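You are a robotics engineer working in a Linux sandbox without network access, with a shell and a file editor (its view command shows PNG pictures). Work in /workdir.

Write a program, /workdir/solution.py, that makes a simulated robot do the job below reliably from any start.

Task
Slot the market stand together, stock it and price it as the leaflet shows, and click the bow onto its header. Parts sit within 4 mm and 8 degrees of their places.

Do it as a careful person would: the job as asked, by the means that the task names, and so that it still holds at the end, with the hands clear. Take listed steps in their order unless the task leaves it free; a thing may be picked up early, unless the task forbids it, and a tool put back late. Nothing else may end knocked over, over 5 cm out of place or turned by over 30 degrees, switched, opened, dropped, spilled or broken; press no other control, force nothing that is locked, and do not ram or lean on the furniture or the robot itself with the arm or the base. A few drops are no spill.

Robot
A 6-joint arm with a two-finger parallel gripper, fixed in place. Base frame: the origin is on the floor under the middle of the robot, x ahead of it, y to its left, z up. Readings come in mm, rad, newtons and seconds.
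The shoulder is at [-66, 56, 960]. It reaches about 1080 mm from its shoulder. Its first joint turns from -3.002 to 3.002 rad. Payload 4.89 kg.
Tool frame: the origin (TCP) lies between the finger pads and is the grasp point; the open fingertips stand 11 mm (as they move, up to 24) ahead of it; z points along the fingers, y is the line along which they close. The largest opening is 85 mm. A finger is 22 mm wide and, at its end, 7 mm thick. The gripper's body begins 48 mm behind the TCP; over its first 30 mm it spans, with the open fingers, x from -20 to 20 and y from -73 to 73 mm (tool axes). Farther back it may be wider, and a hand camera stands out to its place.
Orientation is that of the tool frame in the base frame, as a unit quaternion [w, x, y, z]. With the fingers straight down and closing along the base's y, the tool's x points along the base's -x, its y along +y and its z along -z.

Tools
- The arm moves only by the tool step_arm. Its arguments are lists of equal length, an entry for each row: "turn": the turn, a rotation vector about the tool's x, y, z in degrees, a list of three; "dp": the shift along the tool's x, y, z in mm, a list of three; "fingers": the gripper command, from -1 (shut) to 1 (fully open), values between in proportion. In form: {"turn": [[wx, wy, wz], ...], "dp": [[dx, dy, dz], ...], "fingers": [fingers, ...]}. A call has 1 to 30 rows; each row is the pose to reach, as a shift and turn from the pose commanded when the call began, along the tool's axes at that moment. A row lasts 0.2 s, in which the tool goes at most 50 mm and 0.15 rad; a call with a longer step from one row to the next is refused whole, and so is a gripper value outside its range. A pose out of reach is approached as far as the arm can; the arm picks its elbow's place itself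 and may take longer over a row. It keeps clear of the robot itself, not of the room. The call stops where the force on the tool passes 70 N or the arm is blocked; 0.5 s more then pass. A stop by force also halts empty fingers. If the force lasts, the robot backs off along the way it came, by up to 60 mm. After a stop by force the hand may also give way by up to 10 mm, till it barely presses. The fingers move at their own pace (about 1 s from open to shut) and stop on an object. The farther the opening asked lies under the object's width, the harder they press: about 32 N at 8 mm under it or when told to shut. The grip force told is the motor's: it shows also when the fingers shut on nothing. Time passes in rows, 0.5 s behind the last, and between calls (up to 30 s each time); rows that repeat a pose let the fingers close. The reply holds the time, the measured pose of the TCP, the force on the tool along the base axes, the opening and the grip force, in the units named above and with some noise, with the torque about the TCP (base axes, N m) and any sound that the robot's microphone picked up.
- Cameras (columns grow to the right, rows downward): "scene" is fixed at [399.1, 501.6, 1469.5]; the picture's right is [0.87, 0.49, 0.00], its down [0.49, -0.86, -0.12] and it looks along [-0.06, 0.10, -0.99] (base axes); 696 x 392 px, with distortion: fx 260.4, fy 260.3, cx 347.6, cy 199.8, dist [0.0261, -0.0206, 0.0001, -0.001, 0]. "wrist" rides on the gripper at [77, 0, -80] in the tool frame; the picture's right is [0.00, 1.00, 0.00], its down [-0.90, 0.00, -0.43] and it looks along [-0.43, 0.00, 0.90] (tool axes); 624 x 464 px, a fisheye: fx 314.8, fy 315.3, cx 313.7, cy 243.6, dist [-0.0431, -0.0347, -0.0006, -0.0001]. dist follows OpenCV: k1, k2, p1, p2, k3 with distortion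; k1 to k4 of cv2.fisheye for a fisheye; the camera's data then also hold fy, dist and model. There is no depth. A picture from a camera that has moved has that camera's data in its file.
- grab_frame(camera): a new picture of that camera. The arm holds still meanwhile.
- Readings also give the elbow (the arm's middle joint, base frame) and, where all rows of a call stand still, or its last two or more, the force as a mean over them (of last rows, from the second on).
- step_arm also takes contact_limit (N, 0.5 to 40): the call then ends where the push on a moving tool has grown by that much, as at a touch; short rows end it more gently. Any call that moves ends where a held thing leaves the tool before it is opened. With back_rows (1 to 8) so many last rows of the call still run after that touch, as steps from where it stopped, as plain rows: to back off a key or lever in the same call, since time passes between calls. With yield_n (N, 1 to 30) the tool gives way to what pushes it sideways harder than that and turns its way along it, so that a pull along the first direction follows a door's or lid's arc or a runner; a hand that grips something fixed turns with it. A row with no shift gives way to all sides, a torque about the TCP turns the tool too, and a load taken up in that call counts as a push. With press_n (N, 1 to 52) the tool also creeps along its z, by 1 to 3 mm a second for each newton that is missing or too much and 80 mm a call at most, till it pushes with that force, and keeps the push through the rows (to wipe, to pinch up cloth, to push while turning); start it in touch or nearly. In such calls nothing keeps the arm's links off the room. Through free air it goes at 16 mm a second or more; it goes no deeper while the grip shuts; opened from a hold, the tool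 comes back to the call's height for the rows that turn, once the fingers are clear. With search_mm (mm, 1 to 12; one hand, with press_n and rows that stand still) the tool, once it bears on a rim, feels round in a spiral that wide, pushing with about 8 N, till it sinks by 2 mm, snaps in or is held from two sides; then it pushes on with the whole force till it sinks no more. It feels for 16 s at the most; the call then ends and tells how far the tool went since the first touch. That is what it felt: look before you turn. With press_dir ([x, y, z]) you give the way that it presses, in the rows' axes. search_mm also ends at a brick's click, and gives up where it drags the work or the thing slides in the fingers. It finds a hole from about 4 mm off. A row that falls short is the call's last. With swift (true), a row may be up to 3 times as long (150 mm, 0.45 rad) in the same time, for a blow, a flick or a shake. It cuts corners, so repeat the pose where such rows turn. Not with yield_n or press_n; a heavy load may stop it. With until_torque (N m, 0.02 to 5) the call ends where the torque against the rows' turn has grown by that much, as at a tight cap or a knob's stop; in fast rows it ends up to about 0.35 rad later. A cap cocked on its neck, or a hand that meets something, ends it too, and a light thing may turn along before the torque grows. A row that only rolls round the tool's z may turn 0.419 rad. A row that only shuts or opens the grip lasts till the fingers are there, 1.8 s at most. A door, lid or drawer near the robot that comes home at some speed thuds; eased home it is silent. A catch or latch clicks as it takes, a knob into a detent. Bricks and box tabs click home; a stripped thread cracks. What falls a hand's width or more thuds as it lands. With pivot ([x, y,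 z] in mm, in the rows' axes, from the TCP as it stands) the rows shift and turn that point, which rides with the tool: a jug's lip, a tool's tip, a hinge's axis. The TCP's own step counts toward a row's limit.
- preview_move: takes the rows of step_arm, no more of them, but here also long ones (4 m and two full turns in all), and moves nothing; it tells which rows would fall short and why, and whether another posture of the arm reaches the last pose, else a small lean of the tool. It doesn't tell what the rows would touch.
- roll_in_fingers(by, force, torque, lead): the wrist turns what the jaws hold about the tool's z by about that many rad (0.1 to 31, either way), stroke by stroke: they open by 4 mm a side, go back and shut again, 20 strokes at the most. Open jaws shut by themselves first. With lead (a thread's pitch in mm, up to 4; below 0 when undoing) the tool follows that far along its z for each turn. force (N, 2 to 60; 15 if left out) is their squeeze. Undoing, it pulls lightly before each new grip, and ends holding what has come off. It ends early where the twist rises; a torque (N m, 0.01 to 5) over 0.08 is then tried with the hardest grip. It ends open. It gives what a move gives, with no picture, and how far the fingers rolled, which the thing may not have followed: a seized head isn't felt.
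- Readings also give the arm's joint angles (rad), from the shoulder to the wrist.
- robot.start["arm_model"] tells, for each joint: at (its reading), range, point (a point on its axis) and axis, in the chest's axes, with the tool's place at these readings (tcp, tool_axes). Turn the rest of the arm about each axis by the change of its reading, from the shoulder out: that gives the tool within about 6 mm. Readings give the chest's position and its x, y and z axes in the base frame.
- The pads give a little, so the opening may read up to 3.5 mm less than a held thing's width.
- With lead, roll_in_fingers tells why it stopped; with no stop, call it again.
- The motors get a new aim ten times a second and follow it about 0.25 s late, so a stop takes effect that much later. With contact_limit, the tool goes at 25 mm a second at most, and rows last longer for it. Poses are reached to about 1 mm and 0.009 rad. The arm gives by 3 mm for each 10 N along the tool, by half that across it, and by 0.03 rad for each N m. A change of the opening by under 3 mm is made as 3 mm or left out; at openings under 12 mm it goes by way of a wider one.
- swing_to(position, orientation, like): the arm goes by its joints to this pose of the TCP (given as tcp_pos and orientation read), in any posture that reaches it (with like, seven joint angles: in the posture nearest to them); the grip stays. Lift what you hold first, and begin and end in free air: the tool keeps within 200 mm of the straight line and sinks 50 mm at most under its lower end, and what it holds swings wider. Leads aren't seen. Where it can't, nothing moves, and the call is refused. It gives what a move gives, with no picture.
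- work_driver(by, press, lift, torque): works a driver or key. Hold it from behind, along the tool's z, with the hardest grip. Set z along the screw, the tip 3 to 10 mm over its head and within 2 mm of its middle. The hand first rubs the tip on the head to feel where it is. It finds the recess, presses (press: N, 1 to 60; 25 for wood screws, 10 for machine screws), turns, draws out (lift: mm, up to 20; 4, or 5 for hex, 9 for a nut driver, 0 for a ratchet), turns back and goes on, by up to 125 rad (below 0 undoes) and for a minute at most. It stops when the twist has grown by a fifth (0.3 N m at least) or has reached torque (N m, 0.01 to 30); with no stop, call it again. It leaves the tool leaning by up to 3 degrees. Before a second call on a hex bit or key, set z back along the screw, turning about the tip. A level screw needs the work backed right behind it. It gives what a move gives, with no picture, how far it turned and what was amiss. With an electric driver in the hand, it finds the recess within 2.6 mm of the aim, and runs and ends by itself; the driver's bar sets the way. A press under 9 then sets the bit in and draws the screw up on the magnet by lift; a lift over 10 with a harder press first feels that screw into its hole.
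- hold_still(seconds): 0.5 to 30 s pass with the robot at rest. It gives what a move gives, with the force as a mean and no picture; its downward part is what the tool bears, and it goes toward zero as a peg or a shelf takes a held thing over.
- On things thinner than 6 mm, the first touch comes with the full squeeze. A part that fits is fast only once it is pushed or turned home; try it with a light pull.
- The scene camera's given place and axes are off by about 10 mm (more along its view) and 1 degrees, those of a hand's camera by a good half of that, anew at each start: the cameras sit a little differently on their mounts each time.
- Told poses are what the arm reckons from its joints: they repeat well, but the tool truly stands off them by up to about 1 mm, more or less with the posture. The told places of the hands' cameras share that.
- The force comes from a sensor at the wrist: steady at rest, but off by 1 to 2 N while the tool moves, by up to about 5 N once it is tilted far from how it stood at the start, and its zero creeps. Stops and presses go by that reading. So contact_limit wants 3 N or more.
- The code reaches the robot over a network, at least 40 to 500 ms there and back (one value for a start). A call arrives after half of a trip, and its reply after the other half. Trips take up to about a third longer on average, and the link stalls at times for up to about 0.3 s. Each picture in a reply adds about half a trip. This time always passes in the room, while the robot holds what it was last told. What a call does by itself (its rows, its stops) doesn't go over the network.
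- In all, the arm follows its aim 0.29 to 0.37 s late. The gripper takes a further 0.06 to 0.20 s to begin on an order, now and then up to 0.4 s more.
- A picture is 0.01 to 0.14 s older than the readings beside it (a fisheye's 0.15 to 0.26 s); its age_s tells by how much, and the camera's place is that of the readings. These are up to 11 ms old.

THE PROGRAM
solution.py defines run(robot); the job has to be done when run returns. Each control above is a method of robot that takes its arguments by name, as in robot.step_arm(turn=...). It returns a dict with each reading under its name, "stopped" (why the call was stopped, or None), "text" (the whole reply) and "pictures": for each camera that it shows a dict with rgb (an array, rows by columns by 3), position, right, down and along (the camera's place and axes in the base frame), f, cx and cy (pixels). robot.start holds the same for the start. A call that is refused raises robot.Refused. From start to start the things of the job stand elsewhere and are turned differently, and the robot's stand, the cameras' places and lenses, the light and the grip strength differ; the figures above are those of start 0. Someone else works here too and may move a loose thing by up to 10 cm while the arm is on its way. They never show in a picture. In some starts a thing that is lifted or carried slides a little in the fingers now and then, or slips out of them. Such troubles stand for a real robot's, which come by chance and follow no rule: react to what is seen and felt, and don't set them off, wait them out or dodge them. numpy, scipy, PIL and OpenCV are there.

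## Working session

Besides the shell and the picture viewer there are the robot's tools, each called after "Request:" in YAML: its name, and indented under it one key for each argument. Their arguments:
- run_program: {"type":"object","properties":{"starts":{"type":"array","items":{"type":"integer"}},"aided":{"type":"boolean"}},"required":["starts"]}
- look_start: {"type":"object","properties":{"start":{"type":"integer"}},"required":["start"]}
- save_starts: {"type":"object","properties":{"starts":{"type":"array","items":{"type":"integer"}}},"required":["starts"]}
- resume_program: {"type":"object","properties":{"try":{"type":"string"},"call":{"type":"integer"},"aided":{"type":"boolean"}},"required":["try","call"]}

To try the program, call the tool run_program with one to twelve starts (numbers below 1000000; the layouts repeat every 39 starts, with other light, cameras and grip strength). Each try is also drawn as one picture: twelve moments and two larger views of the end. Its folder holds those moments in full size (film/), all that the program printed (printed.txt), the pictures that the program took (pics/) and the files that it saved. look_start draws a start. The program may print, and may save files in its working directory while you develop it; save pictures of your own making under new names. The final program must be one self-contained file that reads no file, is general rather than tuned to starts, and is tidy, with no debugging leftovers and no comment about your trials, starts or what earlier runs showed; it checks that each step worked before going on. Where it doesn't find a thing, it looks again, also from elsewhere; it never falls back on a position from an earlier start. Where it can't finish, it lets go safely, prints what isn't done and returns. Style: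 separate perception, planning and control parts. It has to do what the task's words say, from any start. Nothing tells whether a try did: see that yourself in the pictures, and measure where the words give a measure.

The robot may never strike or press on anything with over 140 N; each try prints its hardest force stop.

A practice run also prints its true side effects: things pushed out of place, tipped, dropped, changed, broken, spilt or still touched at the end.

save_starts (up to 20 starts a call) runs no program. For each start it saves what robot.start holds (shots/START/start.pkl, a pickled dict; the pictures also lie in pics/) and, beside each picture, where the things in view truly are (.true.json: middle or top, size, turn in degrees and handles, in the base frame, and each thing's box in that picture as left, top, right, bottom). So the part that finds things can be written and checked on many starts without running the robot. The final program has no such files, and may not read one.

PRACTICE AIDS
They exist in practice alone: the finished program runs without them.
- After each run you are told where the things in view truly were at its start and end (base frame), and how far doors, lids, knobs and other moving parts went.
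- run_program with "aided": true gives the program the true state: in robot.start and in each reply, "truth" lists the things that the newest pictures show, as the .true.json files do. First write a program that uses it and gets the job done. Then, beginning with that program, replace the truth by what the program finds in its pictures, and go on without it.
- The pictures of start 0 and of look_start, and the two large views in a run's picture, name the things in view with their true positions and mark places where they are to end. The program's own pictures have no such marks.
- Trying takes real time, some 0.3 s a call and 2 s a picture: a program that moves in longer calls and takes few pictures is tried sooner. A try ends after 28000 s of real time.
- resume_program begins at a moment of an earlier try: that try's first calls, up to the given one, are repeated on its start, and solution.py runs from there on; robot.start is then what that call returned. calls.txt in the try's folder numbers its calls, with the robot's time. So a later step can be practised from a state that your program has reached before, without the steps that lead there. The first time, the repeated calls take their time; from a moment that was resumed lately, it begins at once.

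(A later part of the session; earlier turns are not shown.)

```bash
cd /workdir && cat dev/sum.py | head -60; for r in 5667 5747 5827; do echo == $r; grep -n -i -E "card" runs/045_start$r/log.txt | cut -c1-200 | head -24; done
```

```text
import sys,re,os
# one line per move that was not plain; ALL=1 prints all
for run in sys.argv[1:]:
    print('==',run); o=''; L=[]; rev=False
    for l in open('/workdir/runs/%s/log.txt'%run):
        l=l.rstrip(); s=l.strip(); s2=re.sub(r'\s+',' ',s).replace('[ ','[')
        if s.startswith('MOVE'): rev=False; L.append(o); o=re.sub(r'(\.\d)\d+',r'\1',s2[5:]).replace('cost ','c').replace('.]',']').replace('. ',' ')
        elif s.startswith('gripped'): o+=' g'+s2.split(' [')[0].split()[-1]
        elif s.startswith('in hand'):
            v=[float(x) for x in re.findall(r'-?\d+\.\d*',s2)]
            if max(abs(v[1]),abs(v[3]))>3 or abs(v[5])>5 or v[0]<.3 or 'bow' in o[:4]: o+=' H%.2f(%.0f,%.0f,%.0f)'%(v[0],v[1],v[3],v[5])
        elif s.startswith('seat'): o+=' |'+s.split()[3]
        elif s.startswith('wiggle'): o+=' w'+s.split()[1]
        elif s.startswith('firm'): o+=' f'+s.split()[1]
        elif s.startswith('final'): rev=True
        elif s.startswith('FILL'): rev=False
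        elif s.startswith('misfit'):
            m=re.sub(r'^misfit \D+','',s2).replace('None ',''); v=[float(x) for x in re.findall(r'-?\d+\.\d*',m)]
            bad=v[0]<.3 or sum(x*x for x in v[-6:-3])**.5>2.5 or max(map(abs,v[-3:-1]))>4
            if bad: o+=(' R:'+s2.split()[1]+s2.split()[2] if rev else '')+' M'+m
        elif re.search('hardest|stops so',s): pass
        elif 'leant' in s: o+=' LEANT'*('LEANT' not in o)
        elif s.startswith('!!') and 'snap' in s: o+=' snap'
        elif s.startswith('!!'): L.append(o); o='   '+s2[3:100]
        elif re.match(r'DROP|PULL|Traceback|SET|File|\w*Error',s): L.append(o); o='   '+s2[:130]
    L.append(o)
    n=0
    for o in L:
        if o and (os.environ.get('ALL') or not re.match(r'^[a-z ]+ c\d\.\d \[[^]]*\] -?[\d.]+ [\d.]+ \[[^]]*\] g[\d.]+ \|[-\d.]+( w[-\d.]+)* f[-\d.]+$',o)):
            n+=1
            if n<int(os.environ.get('MAX',16)): print(o[:int(os.environ.get("W",260))])
== 5667
26:  confirm yellow card 0.70 0.84 [0.1 0.7 0. ] [-2.4  0.  -0. ]
27:  confirm green card 0.65 0.97 [0.  1.3 0. ] [-1.8  0.  -0.9]
28:  confirm blue card 0.72 0.94 [0.1 1.1 0. ] [-2.  -0.   0.1]
367:FILL yellow card after call 573
368:MOVE yellow card cost 0.6 [ 0.  0. 33.] 0 16.0 [  0.  -0. 100.] 
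370:  confirm yellow card 0.82 0.95 [ 0.3 -0.8 -0. ] [-1.1 -0.   0.3]
372:  confirm yellow card 0.73 0.92 [ 0.2 -0.1 -0. ] [ 0.2  0.  -0.4]
373:  confirm yellow card 0.75 0.94 [-0.1 -0.1  0. ] [-0.3 -0.   0. ]
374:  gripped yellow card 1.9 [-0.9 -0.3 -1.3] [ 0.1 -0.1 -0.1]
382:  misfit yellow card 0.81 0.83 [ 0.5 -0.   0. ] [0.1 0.  0. ]
383:  confirm yellow card 0.85 0.84 [-0.2  0.  -0. ] [-0.3 -0.   0. ]
384:FILL green card after call 603
385:MOVE green card cost 0.5 [ 0.  0. 33.] 0 16.0 [ 0. -0. 99.] 
387:  confirm green card 0.81 0.96 [ 0.3 -1.2 -0. ] [-1.7 -0.   0.9]
389:  confirm green card 0.71 0.94 [-0.2 -0.2 -0. ] [-0.   0.  -0.1]
390:  confirm green card 0.74 0.94 [ 0.1 -0.   0. ] [-0.2 -0.   0. ]
391:  gripped green card 1.9 [ 0.1 -0.4 -0.1] [-0.1 -0.  -0. ]
394:DROP green card [281.  -34.1  43. ] [-1.  -0.5 -8.8]
395:SET green card it slipped out of the fingers
400:  confirm green card 0.09 0.0 [ 0.4 -1.   0. ] [1.5 0.  0.1]
401:  confirm green card 0.11 0.0 [-0.1  2.1  0. ] [-1.1  0.  -0.7]
402:  search green card 0.83 0.88 [-10.1 -15.4  10.4] [93.5 -8.8 -7.6]
407:  confirm green card 0.10 0.0 [ 0.2  0.9 -0. ] [-2.7 -0.  -0.3]
408:  confirm green card 0.10 0.0 [-1.   1.8  0. ] [-1.9  0.   0.5]
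== 5747
26:  confirm yellow card 0.68 0.71 [-0.1  1.5  0. ] [-1.5 -0.   0. ]
27:  confirm green card 0.58 0.93 [-0.1  1.4  0. ] [-1.6  0.  -0.7]
28:  confirm blue card 0.66 0.9 [0.1 1.2 0. ] [-1.8 -0.   0.3]
351:FILL yellow card after call 550
352:MOVE yellow card cost 0.6 [ 0.  0. 33.] 0 16.0 [ 0. -0. 99.] 
354:  confirm yellow card 0.77 0.75 [-0.  -1.3 -0. ] [-1.9  0.  -0.2]
356:  confirm yellow card 0.75 0.79 [ 0.2 -0.3 -0. ] [-0.6 -0.   0.2]
357:  confirm yellow card 0.75 0.76 [-0.1  0.  -0. ] [ 0.1  0.  -0.2]
358:  gripped yellow card 1.9 [-0.7 -0.4 -0.6] [ 0.1 -0.1  0.2]
366:  misfit yellow card 0.82 0.77 [ 0.2 -0.7  0.1] [-1.8 -0.  -0. ]
367:  confirm yellow card 0.83 0.78 [-0.1  0.5  0. ] [-0.8 -0.   0. ]
368:FILL green card after call 580
369:MOVE green card cost 0.6 [ 0.  0. 33.] 0 16.0 [ 0. -0. 98.] 
371:  confirm green card 0.76 0.86 [ 0.2 -1.5  0. ] [-2.3 -0.   0.6]
373:  confirm green card 0.70 0.83 [-0.1  0.2  0. ] [ 0.1 -0.   0.1]
374:  confirm green card 0.72 0.86 [ 0.  -0.1 -0. ] [-0.  0. -0.]
375:  gripped green card 1.9 [0.3 0.1 0.7] [ 0.2  0.  -0.1]
378:DROP green card [240.6 -13.5  43.5] [-2.2 -0.3 -0.1]
379:SET green card it slipped out of the fingers
384:  confirm green card 0.12 0.0 [-1.  -1.2  0. ] [1.4 0.  0.6]
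385:  confirm green card 0.11 0.0 [-0.3 -1.3  0. ] [ 1.3 -0.   0.3]
386:  search green card 0.78 0.90 [-36.9 -63.6  10. ] [   1.1 -127.4 -126.8]
391:  confirm green card 0.07 0.0 [ 1.5  2.2 -0.1] [-2.5  0.  -0. ]
392:  confirm green card 0.07 0.0 [-0.1  1.7  0. ] [-3.1 -0.  -0.2]
== 5827
22:  confirm yellow card 0.75 0.75 [-0.2  1.2  0. ] [-1.8  0.   0. ]
23:  confirm green card 0.63 0.89 [-0.1  1.8  0. ] [-1.1  0.  -0.9]
24:  confirm blue card 0.72 0.89 [0.  1.5 0. ] [-1.5 -0.   0.6]
365:FILL yellow card after call 565
366:MOVE yellow card cost 0.6 [ 0.  0. 33.] 0 16.0 [ 0. -0. 99.] 
368:  confirm yellow card 0.75 0.74 [ 0.4 -1.6 -0. ] [-2. -0.  0.]
370:  confirm yellow card 0.81 0.79 [ 0.3 -0.2 -0. ] [ 0.   0.  -0.1]
371:  confirm yellow card 0.74 0.74 [-0.1  0.   0. ] [-0.1 -0.   0. ]
372:  gripped yellow card 2.0 [-0.8  0.4 -0.6] [-0.1  0.1  0.1]
375:DROP yellow card [315.6 -53.   43.7] [-3.6  0.   0.5]
376:SET yellow card it slipped out of the fingers
381:  confirm yellow card 0.19 0.01 [-1.4  2.4  0. ] [-3.4 -0.  -0. ]
382:  search yellow card 0.80 0.79 [  12.  -100.9   10.7] [ -0.7 129.3 125.1]
387:  confirm yellow card 0.15 0.01 [-1.4 -2.  -0. ] [ 1.5 -0.   0.4]
388:  search yellow card 0.80 0.78 [  12.1 -101.     9.6] [ -0.8 127.9 126.6]
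404:SET yellow card there is no way to take it
409:  confirm yellow card 0.19 0.01 [-1.4  2.9  0.1] [-3.9  0.  -0.1]
410:  search yellow card 0.82 0.79 [ 11.9 -52.8   9.1] [88.   0.2  0.3]
415:  confirm yellow card 0.14 0.01 [-1.3 -1.7 -0. ] [2.1 0.  0.4]
416:  search yellow card 0.77 0.80 [  12.1 -100.9    9.4] [-90.4  -0.6  -0.1]
417:SET yellow card there is no way to take it
418:FILL green card after call 650
419:MOVE green card cost 0.6 [ 0.  0. 33.] 0 16.0 [ 0. -0. 98.] 
421:  confirm green card 0.72 0.95 [ 1.  -0.6  0. ] [-2.2 -0.   1.2]
```

```bash
cd /workdir && cat src/p2.py
```

```text
# ======================================================================================
# The kit: shapes of its parts, and their places as the leaflet shows them
# ======================================================================================

TABLE = 760.0


def box(x0, x1, y0, y1, z0, z1):
    """A solid is two opposite corners and the number of axes in which it is round."""
    return [x0, y0, z0, x1, y1, z1, 0]


def drum(radius, z0, z1):
    return [-radius, -radius, z0, radius, radius, z1, 2]


def ball(x, y, z, radius):
    return [x - radius, y - radius, z - radius, x + radius, y + radius, z + radius, 3]


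def loop(corners, dark=0):
    """Edge samples (point, tangent, direction to the darker side) round a polygon."""
    corners = np.asarray(corners, float)
    return np.vstack([line(a, b, dark * np.cross(Z, unit(b - a)))
                      for a, b in zip(corners, np.roll(corners, -1, 0))])


def line(a, b, dark=(0, 0, 0)):
    a, b = np.asarray(a, float), np.asarray(b, float)
    length = np.linalg.norm(b - a)
    count = max(3, int(1.4 * math.sqrt(length)))
    points = a + np.outer(np.linspace(0, 1, count + 2)[1:-1], b - a)
    return np.hstack([points, np.tile(np.r_[unit(b - a), dark], (count, 1))])


def rectangle(x, y, z, width, depth, dark=0):
    return loop([(x + i * width / 2, y + j * depth / 2, z)
                 for i, j in ((-1, -1), (1, -1), (1, 1), (-1, 1))], dark)


def circle(x, y, z, radius, dark=0, count=32):
    around = np.arange(count) * 2 * math.pi / count
    out = np.column_stack([np.cos(around), np.sin(around), 0 * around])
    return np.hstack([out * radius + (x, y, z), np.cross(Z, out), -dark * out])


def plate(outline, thickness, normal):
    """The edges of an upright plate whose outline is given as (along, up) pairs."""
    along, half = (Y if normal[0] else X), normal * thickness / 2
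    corners = np.array([a * along + z * Z for a, z in outline])
    return np.vstack([loop(corners - half), loop(corners + half)]
                     + [line(c - half, c + half) for c in corners])


def slab(width, depth, height):
    return plate([(-width / 2, 0), (width / 2, 0), (width / 2, height), (-width / 2, height)], depth, Y)


def surface_points(solid, spacing):
    low, high, round_in = np.asarray(solid[:3], float), np.asarray(solid[3:6], float), int(solid[6])
    ticks = [np.linspace(a, b, int((b - a) / spacing) + 2) for a, b in zip(low, high)]
    grid = np.stack(np.meshgrid(*ticks), -1).reshape(-1, 3)
    points = grid[((grid == low) | (grid == high)).any(1)] - (low + high) / 2
    if round_in:
        points[:, :round_in] = unit(points[:, :round_in]) * np.abs(points[:, :round_in]).max(1, keepdims=True)
    return points + (low + high) / 2


def scattered(points, count):
    """So many of the points, each as far as can be from those before it."""
    chosen, gaps = [], np.full(len(points), np.inf)
    for _ in range(count):
        chosen.append(points[gaps.argmax()])
        gaps = np.minimum(gaps, np.linalg.norm(points - chosen[-1], axis=1))
    return np.array(chosen)


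def inside(points, solids, margin=0):
    """Which points lie within the bounds of one of the solids."""
    return ((points[:, None] > solids[:, :3] - margin) & (points[:, None] < solids[:, 3:6] + margin)).all(2).any(1)


def blocked(eye, points, solids):
    """Which of the sight lines from eye to points pass through one of the solids."""
    way = (points - eye)[:, None]
    way = np.where(np.abs(way) < 1e-6, 1e-6, way)
    low, high = (solids[:, :3] + 0.3 - eye) / way, (solids[:, 3:6] - 0.3 - eye) / way
    first, last = np.minimum(low, high).max(2), np.maximum(low, high).min(2)
    if solids[:, 6].any():
        rounded = np.arange(3) < solids[:, 6:]
        start, way = (eye - (solids[:, :3] + solids[:, 3:6]) / 2) * rounded, way * rounded
        pace = (way ** 2).sum(2) + 1e-12
        nearest = -(way * start).sum(2) / pace
        spread = nearest ** 2 - ((start ** 2).sum(1) - ((solids[:, 3] - solids[:, 0]) / 2 - 0.4) ** 2) / pace
        spread = np.sign(spread) * np.sqrt(np.abs(spread))
        first, last = np.maximum(first, nearest - spread), np.minimum(last, nearest + spread)
    return ((first < last) & (first < 1) & (last > 0)).any(1)


class Shape:
    """Solids, their sharp edges, and the round walls and balls that show as contours.

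    Its spots are a sample of points just under the surface; they are coloured up to the height of a cap.
    """

    def __init__(self, solids, edges, walls=(), cap=math.inf):
        self.solids, self.edges, self.walls = np.array(solids, float), np.vstack(edges), walls
        self.low, self.high = self.solids[:, :3].min(0), self.solids[:, 3:6].max(0)
        self.middle, self.small = (self.low + self.high) / 2, (self.high - self.low).max() < 100
        self.hulls = [surface_points(solid, 6) for solid in self.solids]
        self.skin = np.vstack(self.hulls)
        spots = scattered(self.skin, 100)
        self.spots = spots + 1.5 * np.sign(self.middle - spots) * (self.high - self.low > 8)
        self.cap, self.coloured = cap, self.spots[:, 2] < cap

    def outline(self, eye):
        """The edge samples, with the contours as they are seen from this point.

        An edge beyond a face that is seen nearly edge-on is left out, as it is easily taken for the near one.
        """
        edges, out = self.edges, math.hypot(eye[0], eye[1])
        for axis in np.flatnonzero(self.high - self.low < 8):
            grazed = 0.2 * np.linalg.norm(eye - self.middle) * np.eye(3)[axis]
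            edges = edges[~blocked(eye + grazed, edges[:, :3], self.solids) & ~blocked(eye - grazed, edges[:, :3], self.solids)]
        edges = [edges]
        for (radius, z0, z1), sign in itertools.product(self.walls, (-1, 1)):
            if out > radius + 3:
                bearing = math.atan2(eye[1], eye[0]) + sign * math.acos(radius / out)
                foot = radius * np.array([math.cos(bearing), math.sin(bearing), 0])
                edges.append(line(foot + z0 * Z, foot + z1 * Z))
        for solid in self.solids[self.solids[:, 6] == 3]:
            centre, radius = (solid[:3] + solid[3:6]) / 2, (solid[3] - solid[0]) / 2
            near, sight = radius / max(np.linalg.norm(eye - centre), radius + 1), unit(eye - centre)
            across = unit(np.cross(sight, Z) + 1e-6 * X)
            ring = circle(0, 0, radius * near, radius * math.sqrt(1 - near ** 2), count=int(radius ** 2 / 10) + 3)
            ring = (ring.reshape(-1, 3) @ np.array([across, np.cross(sight, across), sight])).reshape(-1, 9)
            ring[:, :3] += centre
            edges.append(ring[~blocked(eye, 3 * ring[:, :3] - 2 * eye, self.solids)])
        return np.vstack(edges)


SIDE_X = 112.0                      # the sides stand this far left and right of the middle
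SHELF_Y = (-64.4, -2.7, 59.0)       # front, middle and back shelf
STEP_Z = (41.0, 76.0, 111.0)        # the steps that they rest on, above a side's underside
RISER_Y = (-101.4, -34.0, 28.2, 93.4)
STRIP_Y, HEADER_Y = -105.0, 103.0
SIDE_Z = 7.0                        # a side's underside above the base's
WELL_X, WELL_Z = (-78.75, -26.25, 26.25), 4.0
CARD_X, CARD_Y = 78.2, -8.0


def side_shape():
    outline = [(-80, 0), (-80, 11), (-114.3, 11), (-114.3, 33), (-108.6, 33), (-108.6, 22), (-101.4, 22)]
    solids = [box(-3, 3, -80, 80, 0, 11), box(-3, 3, -114.3, 112.6, 11, 22), box(-3, 3, -114.3, -108.6, 22, 33),
              box(-3, 3, 93.4, 112.6, 22, 206.5), box(-3, 3, 93.4, 99.4, 206.5, 231),
              box(-3, 3, 106.6, 112.6, 206.5, 231)]
    for y, z, front, back in zip(SHELF_Y, STEP_Z, RISER_Y, RISER_Y[1:]):
        outline += [(front, z), (y - 12, z), (y - 12, z + 12), (y + 12, z + 12), (y + 12, z), (back, z)]
        solids += [box(-3, 3, front, back, 22, z), box(-3, 3, y - 12, y + 12, z, z + 12)]
    outline += [(93.4, 231), (99.4, 231), (99.4, 206.5), (106.6, 206.5), (106.6, 231), (112.6, 231),
                (112.6, 11), (80, 11), (80, 0)]
    return Shape(solids, [plate(outline, 6, X)])


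def board_shape(height, notch):
    """The name strip or the header: a board with a notch underneath for each side."""
    outline = [(-128, height), (-128, 0)]
    for x in (-SIDE_X, SIDE_X):
        outline += [(x - 3.6, 0), (x - 3.6, notch), (x + 3.6, notch), (x + 3.6, 0)]
    return Shape([box(-128, 128, -3, 3, 0, height)], [plate(outline + [(128, 0), (128, height)], 6, Y)])


def clip_shape(width=17.6):
    """The bow's clip; it narrows with the bow when that is squeezed."""
    return Shape([box(-width / 2, width / 2, -6.1, 6.1, 0, 27.5)],
                 [slab(width, 12.2, 27.5), rectangle(0, 0, 11.5, width, 12.2)])


BASE = Shape([box(-135, 135, -116, 116, 0, 18)],
             [slab(270, 232, 18)] + [rectangle(x, 0, 18, 9, 164, dark=1) for x in (-SIDE_X, SIDE_X)])
SIDE = side_shape()
STRIP = board_shape(26, 8)
HEADER = board_shape(62, 12)
SHELF = Shape([box(-128, 128, -28, 28, 0, 14)],
              [slab(256, 56, 14), rectangle(CARD_X, CARD_Y, 14, 47, 5, dark=1)]
              + [rectangle(x, 0, 14, 9, 27, dark=1) for x in (-SIDE_X, SIDE_X)]
              + [circle(x, 0, 14, 21.75, dark=1) for x in WELL_X])
CARD = Shape([box(-22, 22, -1, 1, 0, 48)], [slab(44, 2, 48)])
FIZZER = Shape([drum(20, 0, 24), ball(0, 0, 24, 20)], [circle(0, 0, 0, 20)], walls=[(20, 0, 24)])
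CANDLE = Shape([drum(20, 0, 50)], [circle(0, 0, 0, 20), circle(0, 0, 49.5, 19.8)], walls=[(20, 0, 49)])
LOTION = Shape([drum(20, 0, 46), drum(15, 46, 50), drum(12, 50, 72)],
               [circle(0, 0, 0, 20), circle(0, 0, 46, 20), circle(0, 0, 71.5, 11.8), circle(0, 0, 52.5, 12.2)],
               walls=[(20, 0, 46), (12, 53, 71)], cap=52)
BOW = Shape(list(clip_shape().solids) + [ball(*lobe) for lobe in (
    (-30, 6, 20, 6), (-29, -5, 15, 5), (-29, 3, 39, 9), (-28, -1, 29, 11), (-26, -6, 49, 9), (-23, 0, 29, 10),
    (-23, -3, 52, 11), (-18, -2, 50, 10), (-17, -11, 58, 5), (-15, 1, 32, 8), (-10, 4, 57, 9), (-1, 3, 50, 9),
    (0, 4, 60, 10), (1, 1, 43, 9), (3, -2, 31, 7), (12, 1, 48, 11), (14, 1, 55, 11), (18, 9, 55, 6), (21, 0, 33, 10),
    (25, -5, 51, 9), (26, 6, 25, 5), (26, -2, 44, 12), (29, 4, 36, 7), (31, -1, 27, 9), (32, 6, 20, 5))],
            [clip_shape().edges])

RACK_X, RACK_Y = (-127.9, -91.8), -31.6
HOLDER_X, HOLDER_Y = (-45.0, 12.0, 69.0), -134.2
STRIP_STORE, HEADER_STORE, STUB = (0, 109, 8), (0, 138, 8), (123.7, -112.0, 8)
TRAY = Shape([box(-144.7, 144.7, -149, 149, 0, 8), box(120.7, 126.7, -127, -97, 8, 26)]
             + [box(x - 9, x + 9, RACK_Y - 90, RACK_Y + 90, 8, 20) for x in RACK_X]
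             + [box(x - 26.5, x + 26.5, HOLDER_Y - 6, HOLDER_Y + 6, 8, 21.5) for x in HOLDER_X]
             + [box(x - 10, x + 10, y - 8, y + 8, 8, 20) for x in (-70, 70) for y in (109, 138)],
             [slab(289.4, 298, 8), slab(6, 30, 18) + np.r_[STUB, np.zeros(6)]]
             + [rectangle(x, RACK_Y, 20, *size) for x in RACK_X for size in ((18, 180), (8.5, 164, 1))]
             + [rectangle(x, HOLDER_Y, 21.5, *size) for x in HOLDER_X for size in ((53, 12), (47, 5, 1))])


def leaflet_shape():
    """The leaflet leans back by 14 degrees; its printed frames help to find it."""
    sheet = np.vstack([rectangle(0, 156.5, 0, 420, 297), rectangle(134.5, 67.5, 0, 119, 105, dark=1),
                       line((-200, 143, 0), (200, 143, 0)), line((-200, 274, 0), (200, 274, 0))]
                      + [line((x, 18, 0), (x, 274, 0)) for x in (-67, 67)]
                      + [circle(x, y, 0, 10, dark=1, count=8) for x in (100, 123, 146) for y in (39, 66, 93)])
    leaning = (sheet.reshape(-1, 3) @ turn(X, 76)[:3, :3].T).reshape(-1, 9)
    return Shape([box(-210, 210, z / 4 + 0.5, z / 4 + 8, z - 12, z) for z in range(12, 301, 12)], [leaning])


LEAFLET = leaflet_shape()


# How far a thing at rest strays from where it is expected: three shifts and three turns.
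PLAY = {BASE: (3, 3, 0, 0, 0, 1), TRAY: (3, 3, 0, 0, 0, 1), SIDE: (2, 3, 0, 0, 1.5, 1), STRIP: (3, 2, 0, 1.5, 0, 1),
        HEADER: (3, 2, 0, 2, 0, 1), SHELF: (3, 3, 0, 0, 0, 1.5), CARD: (2, 2, 0, 3, 0, 2), BOW: (2, 1.5, 0.5, 1, 1, 1),
        FIZZER: (3, 3, 0, 0, 0, 0), CANDLE: (3, 3, 0, 0, 0, 0), LOTION: (3, 3, 0, 0, 0, 0)}
LYING_PLAY, FALLEN_PLAY = (3, 3, 1, 2, 2, 4), (4, 4, 4, 6, 6, 6)

# Where the tray holds things that can't stand by themselves.
RACKS = {SIDE: [shift(x, RACK_Y, 8) for x in RACK_X], STRIP: [shift(STRIP_STORE)], HEADER: [shift(HEADER_STORE)],
         CARD: [shift(x, HOLDER_Y, 8) for x in HOLDER_X],
         BOW: [shift(STUB) @ shift(0, 0, 8.3) @ turn(Z, yaw) for yaw in (90, -90)]}

# The leaflet's shelves from front to back: the kind of goods, their colours from left to right, the card's colour.
STOCK = (("fizzer", FIZZER, ("pink", "blue", "yellow"), "yellow"),
         ("candle", CANDLE, ("green", "orange", "purple"), "green"),
         ("lotion", LOTION, ("blue", "pink", "green"), "blue"))


class Place:
    """Where a part belongs: on one other place's part, or across two of them."""

    def __init__(self, name, shape, colour, supports, offset):
        self.name, self.shape, self.colour, self.supports, self.offset = name, shape, colour, supports, offset
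        self.part = None

    @property
    def pose(self):
        poses = [(place.pose if place.part is None else place.part.pose) for place in self.supports]
        if len(poses) == 1:
            return poses[0] @ shift(self.offset)
        left, right = (apply(pose, self.offset) for pose in poses)
        return shift((left + right) / 2) @ turn(Z, math.degrees(math.atan2(*(right - left)[1::-1])))


def leaflet_places(base):
    """All places, in the order of the leaflet's steps."""
    foot = Place("base", BASE, None, [], None)
    foot.part = base
    sides = [Place(f"{name} side", SIDE, None, [foot], (x, 0, SIDE_Z))
             for name, x in (("left", -SIDE_X), ("right", SIDE_X))]
    strip = Place("name strip", STRIP, "teal", sides, (0, STRIP_Y, 14))
    shelves = [Place(f"{name} shelf", SHELF, None, sides, (0, y, z))
               for name, y, z in zip(("front", "middle", "back"), SHELF_Y, STEP_Z)]
    goods = [Place(f"{colour} {kind}", shape, colour, [shelf], (x, 0, WELL_Z + 1.2 * (shape is FIZZER)))
             for shelf, (kind, shape, colours, _) in zip(shelves, STOCK) for colour, x in zip(colours, WELL_X)]
    cards = [Place(f"{colour} card", CARD, colour, [shelf], (CARD_X, CARD_Y, WELL_Z))
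             for shelf, (*_, colour) in zip(shelves, STOCK)]
    header = Place("header", HEADER, "pink", sides, (0, HEADER_Y, 194.5))
    return [*sides, strip, *shelves, *goods, *cards, header, Place("bow", BOW, "pink", [header], (0, 0, 51))]
```

```bash
cd /workdir && cat src/p4.py src/p5.py
```

```text
# ======================================================================================
# Planning
# ======================================================================================

SHOULDER = np.array([60.0, 0.0, 960.0])     # where the arm's first two axes meet
UPPER_ARM, FOREARM, WRIST_OFFSET, WRIST_LINK, HAND, LINK_RADIUS = 425.0, 392.0, 134.0, 100.0, 242.1, 52
CAMERA_IN_TOOL = pose_of(np.column_stack([Y, unit([-0.903, 0, -0.43]), unit([-0.43, 0, 0.903])]), (77, 0, -80))
HAND_BODY = np.array([box(-20, 20, -38, 38, -80, -48), drum(38, -160, -78), box(-57, 0, -20, 20, -120, -80),
                      box(0, 100, -22, 22, -112, -76)])
FINGERS_DOWN = pose_of(np.column_stack([-Y, -X, -Z]), 0)


def dot(a, b):
    return (a * b).sum(-1, keepdims=True)


def posture(poses):
    """For tool poses: the reach to spare (below zero if there is none), and points along the arm's links."""
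    along, wrist = poses[..., :3, 2], poses[..., :3, 3] - HAND * poses[..., :3, 2] - SHOULDER
    bearing = np.arctan2(wrist[..., 1:2], wrist[..., :1]) - np.arcsin(
        np.minimum(WRIST_OFFSET / np.linalg.norm(wrist[..., :2], axis=-1, keepdims=True), 1))
    out = np.cos(bearing) * X + np.sin(bearing) * Y
    left = np.cross(Z, out)
    link = unit(np.cross(along, left))
    knuckle = wrist - WRIST_LINK * link
    end = knuckle - WRIST_OFFSET * left
    span = np.linalg.norm(end, axis=-1, keepdims=True)
    rise = np.arccos(np.clip((UPPER_ARM ** 2 + span ** 2 - FOREARM ** 2) / (2 * UPPER_ARM * span), -1, 1))
    elbow = UPPER_ARM * (unit(end) * np.cos(rise) + np.cross(unit(end), left) * np.sin(rise))
    roll = np.arctan2(dot(np.cross(-link, poses[..., :3, 0]), along), dot(-link, poses[..., :3, 0]))
    spare = np.minimum(UPPER_ARM + FOREARM - span, 2 * (165 - np.degrees(np.abs(roll))))
    spare = np.min([spare, span - 300, dot(elbow, out) + 130, 400 * (0.9 - np.abs(dot(along, left)))], 0)
    joints = [wrist + 80 * along, wrist - 20 * along, wrist, knuckle - 30 * link, end - 20 * left, elbow]
    points = [a + share * (b - a) for a, b in zip(joints, joints[1:]) for share in (0, 0.17, 0.33, 0.5, 0.67, 0.83)]
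    return spare[..., 0], np.stack(points, -2) + SHOULDER


@functools.lru_cache(None)
def hand_points(opening, width, spacing=14):
    """Points on the hand at this opening, with the fingertips as far out as they come on this width."""
    fingers = finger_boxes(opening)
    fingers[:2, 5] = tip_depth(width)
    return np.vstack([surface_points(solid, 6) for solid in fingers[:4]] + [surface_points(solid, spacing) for solid in fingers[4:]]
                     + [surface_points(solid, 14) for solid in HAND_BODY])


class Terrain:
    """How high things stand over the table, on a grid of millimetres round the stand's base.

    Nothing is known of the table beyond the kit, so the ground is taken to rise there.
    """

    def __init__(self, base, tray, things):
        self.into = shift(900, 500, 0) @ inv(at_height(base.pose, 0))
        heights = np.full((1100, 1800), TABLE, np.float32)
        _, self.front, _ = apply(self.into @ base.pose, base.shape.low)
        right, back, _ = apply(self.into @ tray.pose, tray.shape.skin).max(0).astype(int)
        heights[:, right + 105:] = heights[back + 60:] = TABLE + 140
        heights[:, right + 175:] = heights[back + 160:] = TABLE + 330
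        hulls = [apply(self.into @ t.pose, hull) for t in things if t.pose is not None for hull in t.shape.hulls]
        kit = np.full_like(heights, TABLE)
        for hull in sorted(hulls, key=lambda points: points[:, 2].max()):
            cv2.fillConvexPoly(kit, cv2.convexHull((16 * hull[:, :2]).astype(np.int32)), hull[:, 2].max(), shift=4)
        self.grown = {0: np.maximum(heights, kit)}

    def height(self, points, margin=0):
        if margin not in self.grown:
            self.grown[margin] = cv2.dilate(self.grown[0], np.ones((2 * margin + 1,) * 2))
        cells = (points @ self.into[:2, :3].T + self.into[:2, 3] + 0.5).astype(int)
        return self.grown[margin][cells[..., 1].clip(0, 1099), cells[..., 0].clip(0, 1799)]

    def ground(self, centre, reach):
        """Points round a centre on which things may rest."""
        points = plane_grid(shift(centre), int(reach / 2), 4.0).reshape(-1, 3)
        points[:, 2] = self.height(points)
        return points[(points[:, 2] < TABLE + 135) & (self.inward(points) > -70)]

    def inward(self, points):
        """How far points are behind the front of the base, which is near the table's edge."""
        return points @ self.into[1, :3] + self.into[1, 3] - self.front

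    def lift(self, poses, points, margin):
        """How far each pose must rise for its points to pass over everything, margin mm to all sides."""
        points = apply_all(poses, points)
        return (self.height(points, margin) + margin - points[..., 2]).max(-1)

    def arm_lift(self, poses):
        links = posture(poses)[1]
        return (self.height(links, LINK_RADIUS) + LINK_RADIUS - links[..., 2]).max(-1)

    def fall(self, points):
        """How far a thing would fall from these points; near the table's front edge it may reach the floor."""
        return points[..., 2] - self.height(points) + 300 * np.clip((40 - self.inward(points)) / 80, 0, 1)


def raised(poses, height):
    poses = np.array(poses)
    poses[..., 2, 3] += height
    return poses


def facing(spot):
    """An upright frame at this spot whose y points away from the robot."""
    return shift(spot) @ turn(Z, math.degrees(math.atan2(spot[1], spot[0])) - 90)


def viewpoint(terrain, spot, span, heading, slant, swing=0):
    """A free tool pose from which the wrist camera sees the spot, clear of the fingers, or None.

    The camera keeps as near as it can to this distance and this slant from the robot's side.
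    It is swung out to the right, and rolled by heading.
    """
    changes = sorted(itertools.product(range(-30, 50, 5), (1, 0.85, 1.2, 0.7, 1.5), (1, 0.6)),
                     key=lambda change: abs(change[0]) + 60 * abs(change[1] - 1) + 50 * (1 - change[2]))
    for more, scale, share in changes:
        pose = (facing(spot) @ turn(X, slant + more) @ turn(Y, share * swing) @ turn(Z, heading + 180)
                @ shift(0, 0, scale * span) @ turn(X, 170) @ inv(CAMERA_IN_TOOL))
        if posture(pose)[0] > 15 and (terrain is None or (
                terrain.arm_lift(pose) < -10 and terrain.lift(pose, hand_points(85, 0), 15) < 0)):
            return pose
    return None


def attitude(pose):
    """The tool's swing from pointing down, and its roll from having the camera towards the robot."""
    local = inv(facing(pose[:3, 3])) @ pose
    swing = unit(np.cross(-Z, local[:3, 2])) * (180 - lean_of(local))
    return np.r_[swing[:2], yaw_of(inv(turn(swing, 1) @ FINGERS_DOWN) @ local)]


def attitude_poses(spots, attitudes):
    bearings = np.degrees(np.arctan2(spots[:, 1], spots[:, 0])) - 90
    none = np.zeros((len(spots), 3))
    return (twist(np.c_[spots, np.outer(bearings, Z)]) @ twist(np.c_[none, attitudes * (1, 1, 0)])
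            @ FINGERS_DOWN @ twist(np.c_[none, attitudes * Z]))


def route(start, goal, terrain, opening, load=None, sag=0):
    """Tool poses from start to goal, or None.

    A load (points in the tool frame) is kept low over the table, but so high that it may sag by so much.
    """
    points = np.vstack([hand_points(int(opening), int(opening)), np.linspace(-Y, Y, 7) * opening / 2 + tip_depth(opening) * Z])
    margin, step = (12, 26) if load is None else (5, 12)
    ends, turns = np.array([start[:3, 3], goal[:3, 3]]), np.array([attitude(start), attitude(goal)])
    outward, floor = unit(ends.mean(0) * (1, 1, 0)), ends[:, 2].min()
    timings = [(0, 1), (0, 0), (1, 1)] if np.abs(turns[1] - turns[0]).max() > 25 else []
    best, least = None, math.inf
    for share, out in itertools.product((0.5, 0, 1), (0, -50, 50, -110, -220)):
        for before, after in [(share, share)] + timings:
            via = ends[0] + share * (ends[1] - ends[0]) + out * outward
            marks = np.c_[[ends[0], via, via, ends[1]], turns[0] + np.outer((0, before, after, 1), turns[1] - turns[0])]
            steps = [np.linspace(a, b, 2 + int(np.linalg.norm((b - a) * (1, 1, 0, 3.3, 3.3, 3.3)) / step))[1:]
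                     for a, b in zip(marks, marks[1:]) if np.abs(a - b).max() > 1e-6]
            path = np.vstack([marks[:1]] + steps + [marks[-1:]])
            if step * len(path) > least:
                continue
            poses = raised(attitude_poses(path[:, :3], path[:, 3:]), floor - path[:, 2])
            lift = np.maximum(terrain.lift(poses, points, margin) + 3, 0)
            if load is not None:
                lift = np.maximum(lift, terrain.lift(poses, load, margin) + 3 + sag)
            lift += np.maximum(1.3 * terrain.arm_lift(raised(poses, lift)), 0)
            lift[[0, -1]] = np.maximum(lift[[0, -1]], ends[:, 2] - floor)
            apart = np.abs(np.subtract.outer(*[np.arange(len(lift))] * 2))
            lift = (lift - (apart - 1).clip(0) * 18).max(1)
            lift = np.minimum(np.maximum.accumulate(lift), np.maximum.accumulate(lift[::-1])[::-1])
            poses = np.concatenate([[start], raised(poses, lift), [goal]])
            cost = step + np.abs(np.diff(poses[:, 2, 3]))
            if load is not None:
                middles = apply_all(poses[1:], load.mean(0, keepdims=True))[:, 0]
                cost *= 1 + terrain.fall(middles).clip(0) / 70
            if cost.sum() < least and posture(poses[1:-1])[0].min() > min(3, posture(poses[[0, -1]])[0].min() - 2):
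                best, least = poses[1:], cost.sum()
    return best


Pinch = collections.namedtuple("Pinch", "axis width bites")     # bites: pad spots on the part, each with a cost
Handling = collections.namedtuple("Handling", "pinches leans entry home push give", defaults=[0])
Plan = collections.namedtuple("Plan", "cost grip lean opening width goal")


def round_pinches(heights):
    return [Pinch(apply(turn(Z, yaw), X), 40, [((0, 0, z), cost) for z, cost in heights]) for yaw in range(0, 180, 10)]


def plate_pinch(width, heights, places):
    return [Pinch(Y, width, [((x, 0, z), cost + off) for z, cost in heights for x, off in places])]


# For each shape: how the fingers can take it; how far it can lean to suit the hand (degrees);
# how deep it goes into its place; below which height it is past all ledges; how hard it is pushed home (N);
# and how far the fingers may squeeze it, if it is soft.
HANDLING = {
    SIDE: Handling([Pinch(X, 6, [((0, -2.7, 73), 0), ((0, -2.7, 79), 1), ((0, -12, 68), 0.5)])],
                   0, 11, 4, 18),
    STRIP: Handling(plate_pinch(6, [(23, 0), (25, 0.5), (27, 1.5), (28, 2.5)], [(x, (x / 25) ** 2) for x in range(-27, 28, 9)]),
                    6, 19, 3.5, 15),
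    HEADER: Handling(plate_pinch(6, [(45, 0), (52, 1)], [(x, (x / 45) ** 2) for x in range(-60, 61, 20)]),
                     6, 37, 7, 15),
    SHELF: Handling(plate_pinch(56, [(10, 0), (13, 1.5), (16, 4)], [(x, (x / 35) ** 2) for x in range(-60, 61, 20)]),
                    9, 12, 5, 15),
    CARD: Handling(plate_pinch(2, [(42, 0)], [(0, 0), (-8, 0.5), (8, 0.5)]), 0, 10, 4.5, 6),
    FIZZER: Handling(round_pinches([(22, 0), (26, 1)]), 0, 10, 5, 6),
    CANDLE: Handling(round_pinches([(33, 0), (25, 0.5), (39, 0.7)]), 0, 10, 5, 6),
    LOTION: Handling(round_pinches([(36, 0), (28, 0.5), (41, 0.7)]), 0, 10, 5, 6),
    TRAY: Handling([Pinch(Y, 12, [((HOLDER_X[1], HOLDER_Y, 20), 0)])], 0, 0, 0, 0),
    BOW: Handling([Pinch(X, 78, [((0, 0, 38), 0), ((0, 0, 29), 2), ((0, 0, 45), 2)])], 0, 12, 6, 20, give=14)}


@functools.lru_cache(None)
def grips(shape):
    """All tool poses in a shape's frame that pinch it with the hand's body clear of it; their widths and costs."""
    found, depths = [], [(9, 0)] + [(4, 3)] * bool(shape.walls or shape is BOW)
    for axis, width, bites in HANDLING[shape].pinches:
        width -= HANDLING[shape].give
        down = -Z if abs(axis[2]) < 0.5 else Y
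        for (bite, cost), sign, (depth, shallow) in itertools.product(bites, (1, -1), depths):
            for tilt in range(-180, 180, 15 if shape.walls else 5):
                grip = (shift(bite) @ turn(axis, tilt) @ shift(down * (depth - tip_depth(width)))
                        @ pose_of(np.column_stack([np.cross(sign * axis, down), sign * axis, down]), 0))
                if not inside(apply(inv(grip), shape.skin[::3]), HAND_BODY, 5).any():
                    found.append((grip, width, cost + shallow))
    return [np.array(column) for column in zip(*found)]


def crowding(terrain, poses, opening, width):
    """A cost for how close the hand comes to other things."""
    points = hand_points(int(round(opening)), width, 5)
    touch = max(terrain.lift(poses, points, 0), terrain.lift(poses, points[points[:, 2] > -10], 1))
    return ((touch > 0) * (12 + touch) + 1.5 * (terrain.lift(poses, points[points[:, 2] < 5], 3) > 0)
            + 0.7 * (terrain.lift(poses, points[points[:, 2] < 5], 6) > 0))


def leaning(lean):
    """How a board stands once the fingers have leant it over in its rack."""
    return shift(0, 0, 12) @ turn(X, lean) @ shift(0, 0, -12)


def way_out(tool):
    """The direction, as steep as can be, in which open fingers leave a part without brushing it."""
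    closing, slope = tool[:3, 1], tool[2, 1]
    return unit(Z - slope * closing - slope ** 4 * tool[:3, 2])


def release_opening(width):
    return min(max(width + 7, 14), 85)


def plan_move(part, pose, goals, terrain, tried=()):
    """The best way to take a part from a pose and put it at one of the goals (pose, cost), or None.

    Tool poses like those that have been tried in vain are avoided.
    """
    handling, (poses, widths, costs) = HANDLING[part.shape], grips(part.shape)
    leans = np.arange(-handling.leans, handling.leans + 1, 3) if lean_of(pose) < 20 else np.zeros(1)
    picks = np.array([pose @ leaning(lean) for lean in leans])[:, None] @ poses
    puts = np.array([goal for goal, _ in goals])[:, None] @ poses

    def awkward(tools):
        tilt = np.degrees(np.arccos(np.clip(-tools[..., 2, 2], -1, 1)))
        away = dot(tools[..., :3, 0], unit(tools[..., :3, 3] * (1, 1, 0)))[..., 0]
        return ((tilt / 45) ** 2 + ((tilt - 62).clip(0) / 8) ** 2 + 1000 * (tilt > 100)
                + 6 * tools[..., 2, 1] ** 2 + 0.3 * (1 + away) ** 2)

    again = sum(3 * (np.abs((picks - tool)[..., :3, :] * (50, 50, 50, 1)).max((-1, -2)) < 7) for tool in tried)
    guess = ((awkward(picks) + costs + again + np.abs(leans)[:, None] / 4)[:, None]
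             + awkward(puts) + np.array([cost for _, cost in goals])[:, None])
    best, order = None, np.argsort(guess, axis=None)[:6000]
    for some in np.array_split(order, 1 + len(order) // 150):
        lean, goal, grip = np.unravel_index(some, guess.shape)
        pick, put, cost = picks[lean, grip], puts[goal, grip], guess[lean, goal, grip]
        if cost[0] > (best.cost if best else 60):
            break
        spare = np.min([posture(tools)[0] for tools in (pick, raised(pick, 45), put, raised(put, handling.entry + 10))], 0)
        cost = cost + np.clip((20 - spare) / 8, 0, None)
        for k in np.flatnonzero((spare > 4) & (terrain.arm_lift(pick) < 0) & (terrain.arm_lift(put) < 0)):
            width = widths[grip[k]]
            if cost[k] > (best.cost if best else 60):
                continue
            cost[k] += crowding(terrain, put[k], release_opening(width + handling.give), width)
            sway = abs(math.sin(math.radians(leans[lean[k]]))) * max(part.shape.high[2] - 12, 10)
            for slack, tight in ((7, 0), (4.5, 0.5), (3, 1.2), (1.5, 3)):
                opening = min(max(width + handling.give + 2 * (slack + sway), 12), 85)
                total = cost[k] + tight + crowding(terrain, pick[k], opening, width)
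                if total < (best.cost if best else 60):
                    best = Plan(total, poses[grip[k]], leans[lean[k]], opening, width, goals[goal[k]][0])
    return best


def plan_pulls(board, place, terrain, stand_pulls):
    """How far to pull the stand and the tray towards the table's front, so that the arm can set a board."""
    trials = []
    for stand, tray in sorted(itertools.product(stand_pulls, (0, 25, 50, 80)), key=lambda pair: pair[0] + 2 * pair[1]):
        trouble = (stand + 2 * tray) / 10
        if not trials or trouble < min(trials)[0]:
            plan = plan_move(board, board.pose @ shift(0, -tray, 0), [(place.pose @ shift(0, -stand, 0), 0)], terrain)
            trials.append((trouble + (plan.cost if plan else 100), stand, tray))
    note('pulls', board.name, [(round(float(c), 1), s, t) for c, s, t in trials])  #DEV
    return min(trials)[1:]


def plan_regrip(part, goals, scene, terrain, tried):
    """A move to a free spot on or beside the tray, from where a part gets to its goals, if it has any; or None."""
    spots = apply(scene.tray.pose, [(x, y, 8 * (x < 150)) for x in (*range(-60, 121, 10), 195) for y in range(-100, 91, 10)])
    room = sum(terrain.height(spots, margin) < spots[:, 2] + 2 for margin in (25, 32, 40, 50, 60))
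    stops = []
    for spot in scattered(spots[room == room.max()], 3) if room.max() else ():
        for rest in rests(part.shape, 45):
            pose = shift(spot) @ turn(Z, yaw_of(scene.tray.pose)) @ rest
            onward = plan_move(part, pose, goals or [(pose, 0)], terrain)
            spins = range(0, 360, 30) if part.shape.walls else (0,)
            stops += [(pose @ turn(Z, spin), onward.cost + 3) for spin in spins if onward]
    return plan_move(part, part.pose, stops, terrain, tried) if stops else None


def goals_in(place):
    """The ways in which a part may sit in its place, each with a cost; labels should face the front."""
    yaws = range(0, 360, 30) if place.shape.walls else (0, 180) if place.shape is BOW else (0,)
    return [(place.pose @ turn(Z, yaw), 4 * (yaw > 0 and place.shape in (CANDLE, LOTION))) for yaw in yaws]


# ======================================================================================
# Control
# ======================================================================================


class Setback(Exception):
    """A step went wrong in a way that another try may mend."""


class Arm:
    """Moves the tool through poses and keeps the latest readings."""

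    def __init__(self, robot):
        self.robot, self.snaps, self.leaning = robot, 0, False
        self.read(robot.start)
        self.aim, self.arrivals, self.opening = self.pose, 1, self.width

    def read(self, reply):
        w, x, y, z = reply["orientation"]
        self.pose = pose_of(Rotation.from_quat([x, y, z, w]).as_matrix(), reply["tcp_pos"])
        self.width, self.text = reply["grip_width"], reply["text"]
        self.snaps += "snap" in self.text
        self.force = np.array(reply.get("mean force", reply["wrist_force"]), float)

    def rows(self, poses, **options):
        """One call of step_arm; returns why it was stopped, if it was."""
        try:
            reply = self.robot.step_arm(turn=[rotation_between(self.aim, pose).tolist() for pose in poses],
                                        dp=[(inv(self.aim) @ pose)[:3, 3].tolist() for pose in poses],
                                        fingers=[float(np.clip(self.opening / 42.5 - 1, -1, 1))] * len(poses), **options)
        except self.robot.Refused as refusal:
            raise Setback(f"a move was refused ({refusal})")
        self.read(reply)
        if reply["stopped"] or "press_n" in options or distance(self.pose, poses[-1]) > 12:
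            self.aim, self.arrivals = self.pose, 0
        else:
            self.aim = poses[-1]
        leant, self.leaning = self.leaning, "leant on" in self.text
        return "the arm touched something" if self.leaning and not leant else reply["stopped"]

    def follow(self, poses, stride=45, **options):
        """Goes through the poses in straight lines; returns why it was stopped, if it was."""
        rows, last = [], self.aim
        for pose in poses:
            count = max(1, math.ceil(distance(last, pose) / stride), math.ceil(angle(last, pose) / 8))
            rows += [blend(last, pose, (k + 1) / count) for k in range(count)]
            last = pose
        for start in range(0, len(rows), 30):
            stopped = self.rows(rows[start:start + 30], **options)
            if stopped:
                return stopped
            if "out of reach" in self.text:
                return "out of reach"
        return None

    def settle(self):
        """Comes to rest in free air, where the readings tell which pose is really commanded."""
        self.rows([self.aim])
        self.arrivals += 1
        self.aim = blend(self.aim, self.pose, max(1 / self.arrivals, 0.15))

    def set_fingers(self, opening):
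        self.opening = opening
        self.rows([self.aim])
```

```bash
cd /workdir && sed -n '391,395p' runs/045_start5667/log.txt | cut -c1-220; sed -n '375,379p' runs/045_start5747/log.txt | cut -c1-220; sed -n '372,376p' runs/045_start5827/log.txt | cut -c1-220; echo; for b in 033 034 035 036 037 038 039 040 044 045; do for d in runs/${b}_start*; do [ -f $d/log.txt ] && echo -n "$(basename $d | sed 's/_start/:/') " && grep -h "^DROP" $d/log.txt | sed -E 's/DROP (.*) \[.*\] \[.*/\1/; s/ \[.*//' | awk '{printf "%s,", $NF}' && echo; done; done 2>/dev/null | awk 'NF>1' | head -60
```

```text
  gripped green card 1.9 [ 0.1 -0.4 -0.1] [-0.1 -0.  -0. ]
   pic 110 call 617 t 937.5
!! call 619 942.3 [542.9, 415.5, 860.3] 0.0 stopped in row 14: the held thing left the tool; the commanded pose is now the measured one
DROP green card [281.  -34.1  43. ] [-1.  -0.5 -8.8]
SET green card it slipped out of the fingers
  gripped green card 1.9 [0.3 0.1 0.7] [ 0.2  0.  -0.1]
   pic 105 call 594 t 1021.5
!! call 596 1027.0 [560.5, 481.5, 860.0] 0.0 stopped in row 14: the held thing left the tool; the commanded pose is now the measured one
DROP green card [240.6 -13.5  43.5] [-2.2 -0.3 -0.1]
SET green card it slipped out of the fingers
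  gripped yellow card 2.0 [-0.8  0.4 -0.6] [-0.1  0.1  0.1]
   pic 102 call 579 t 892.9
!! call 581 896.1 [588.7, 403.1, 861.4] 0.0 stopped in row 6: the held thing left the tool; the commanded pose is now the measured one
DROP yellow card [315.6 -53.   43.7] [-3.6  0.   0.5]
SET yellow card it slipped out of the fingers

034:1351 bow,
034:1442 shelf,
034:1502 header,
034:1551 lotion,
036:1201 bow,
036:1502 shelf,
036:1551 lotion,
038:2623 header,
039:3017 strip,strip,shelf,shelf,shelf,
039:3058 strip,shelf,shelf,shelf,
039:3100 strip,shelf,shelf,shelf,
039:3141 strip,shelf,shelf,shelf,
039:3183 strip,shelf,shelf,shelf,
039:3224 strip,shelf,shelf,
040:3999 fizzer,candle,lotion,
044:5101 bow,
044:5148 side,shelf,
044:5189 shelf,
044:5229 shelf,candle,lotion,
044:5349 shelf,
045:5627 shelf,candle,
045:5667 side,card,
045:5747 card,
045:5827 fizzer,card,
045:5869 lotion,
045:5909 lotion,
```

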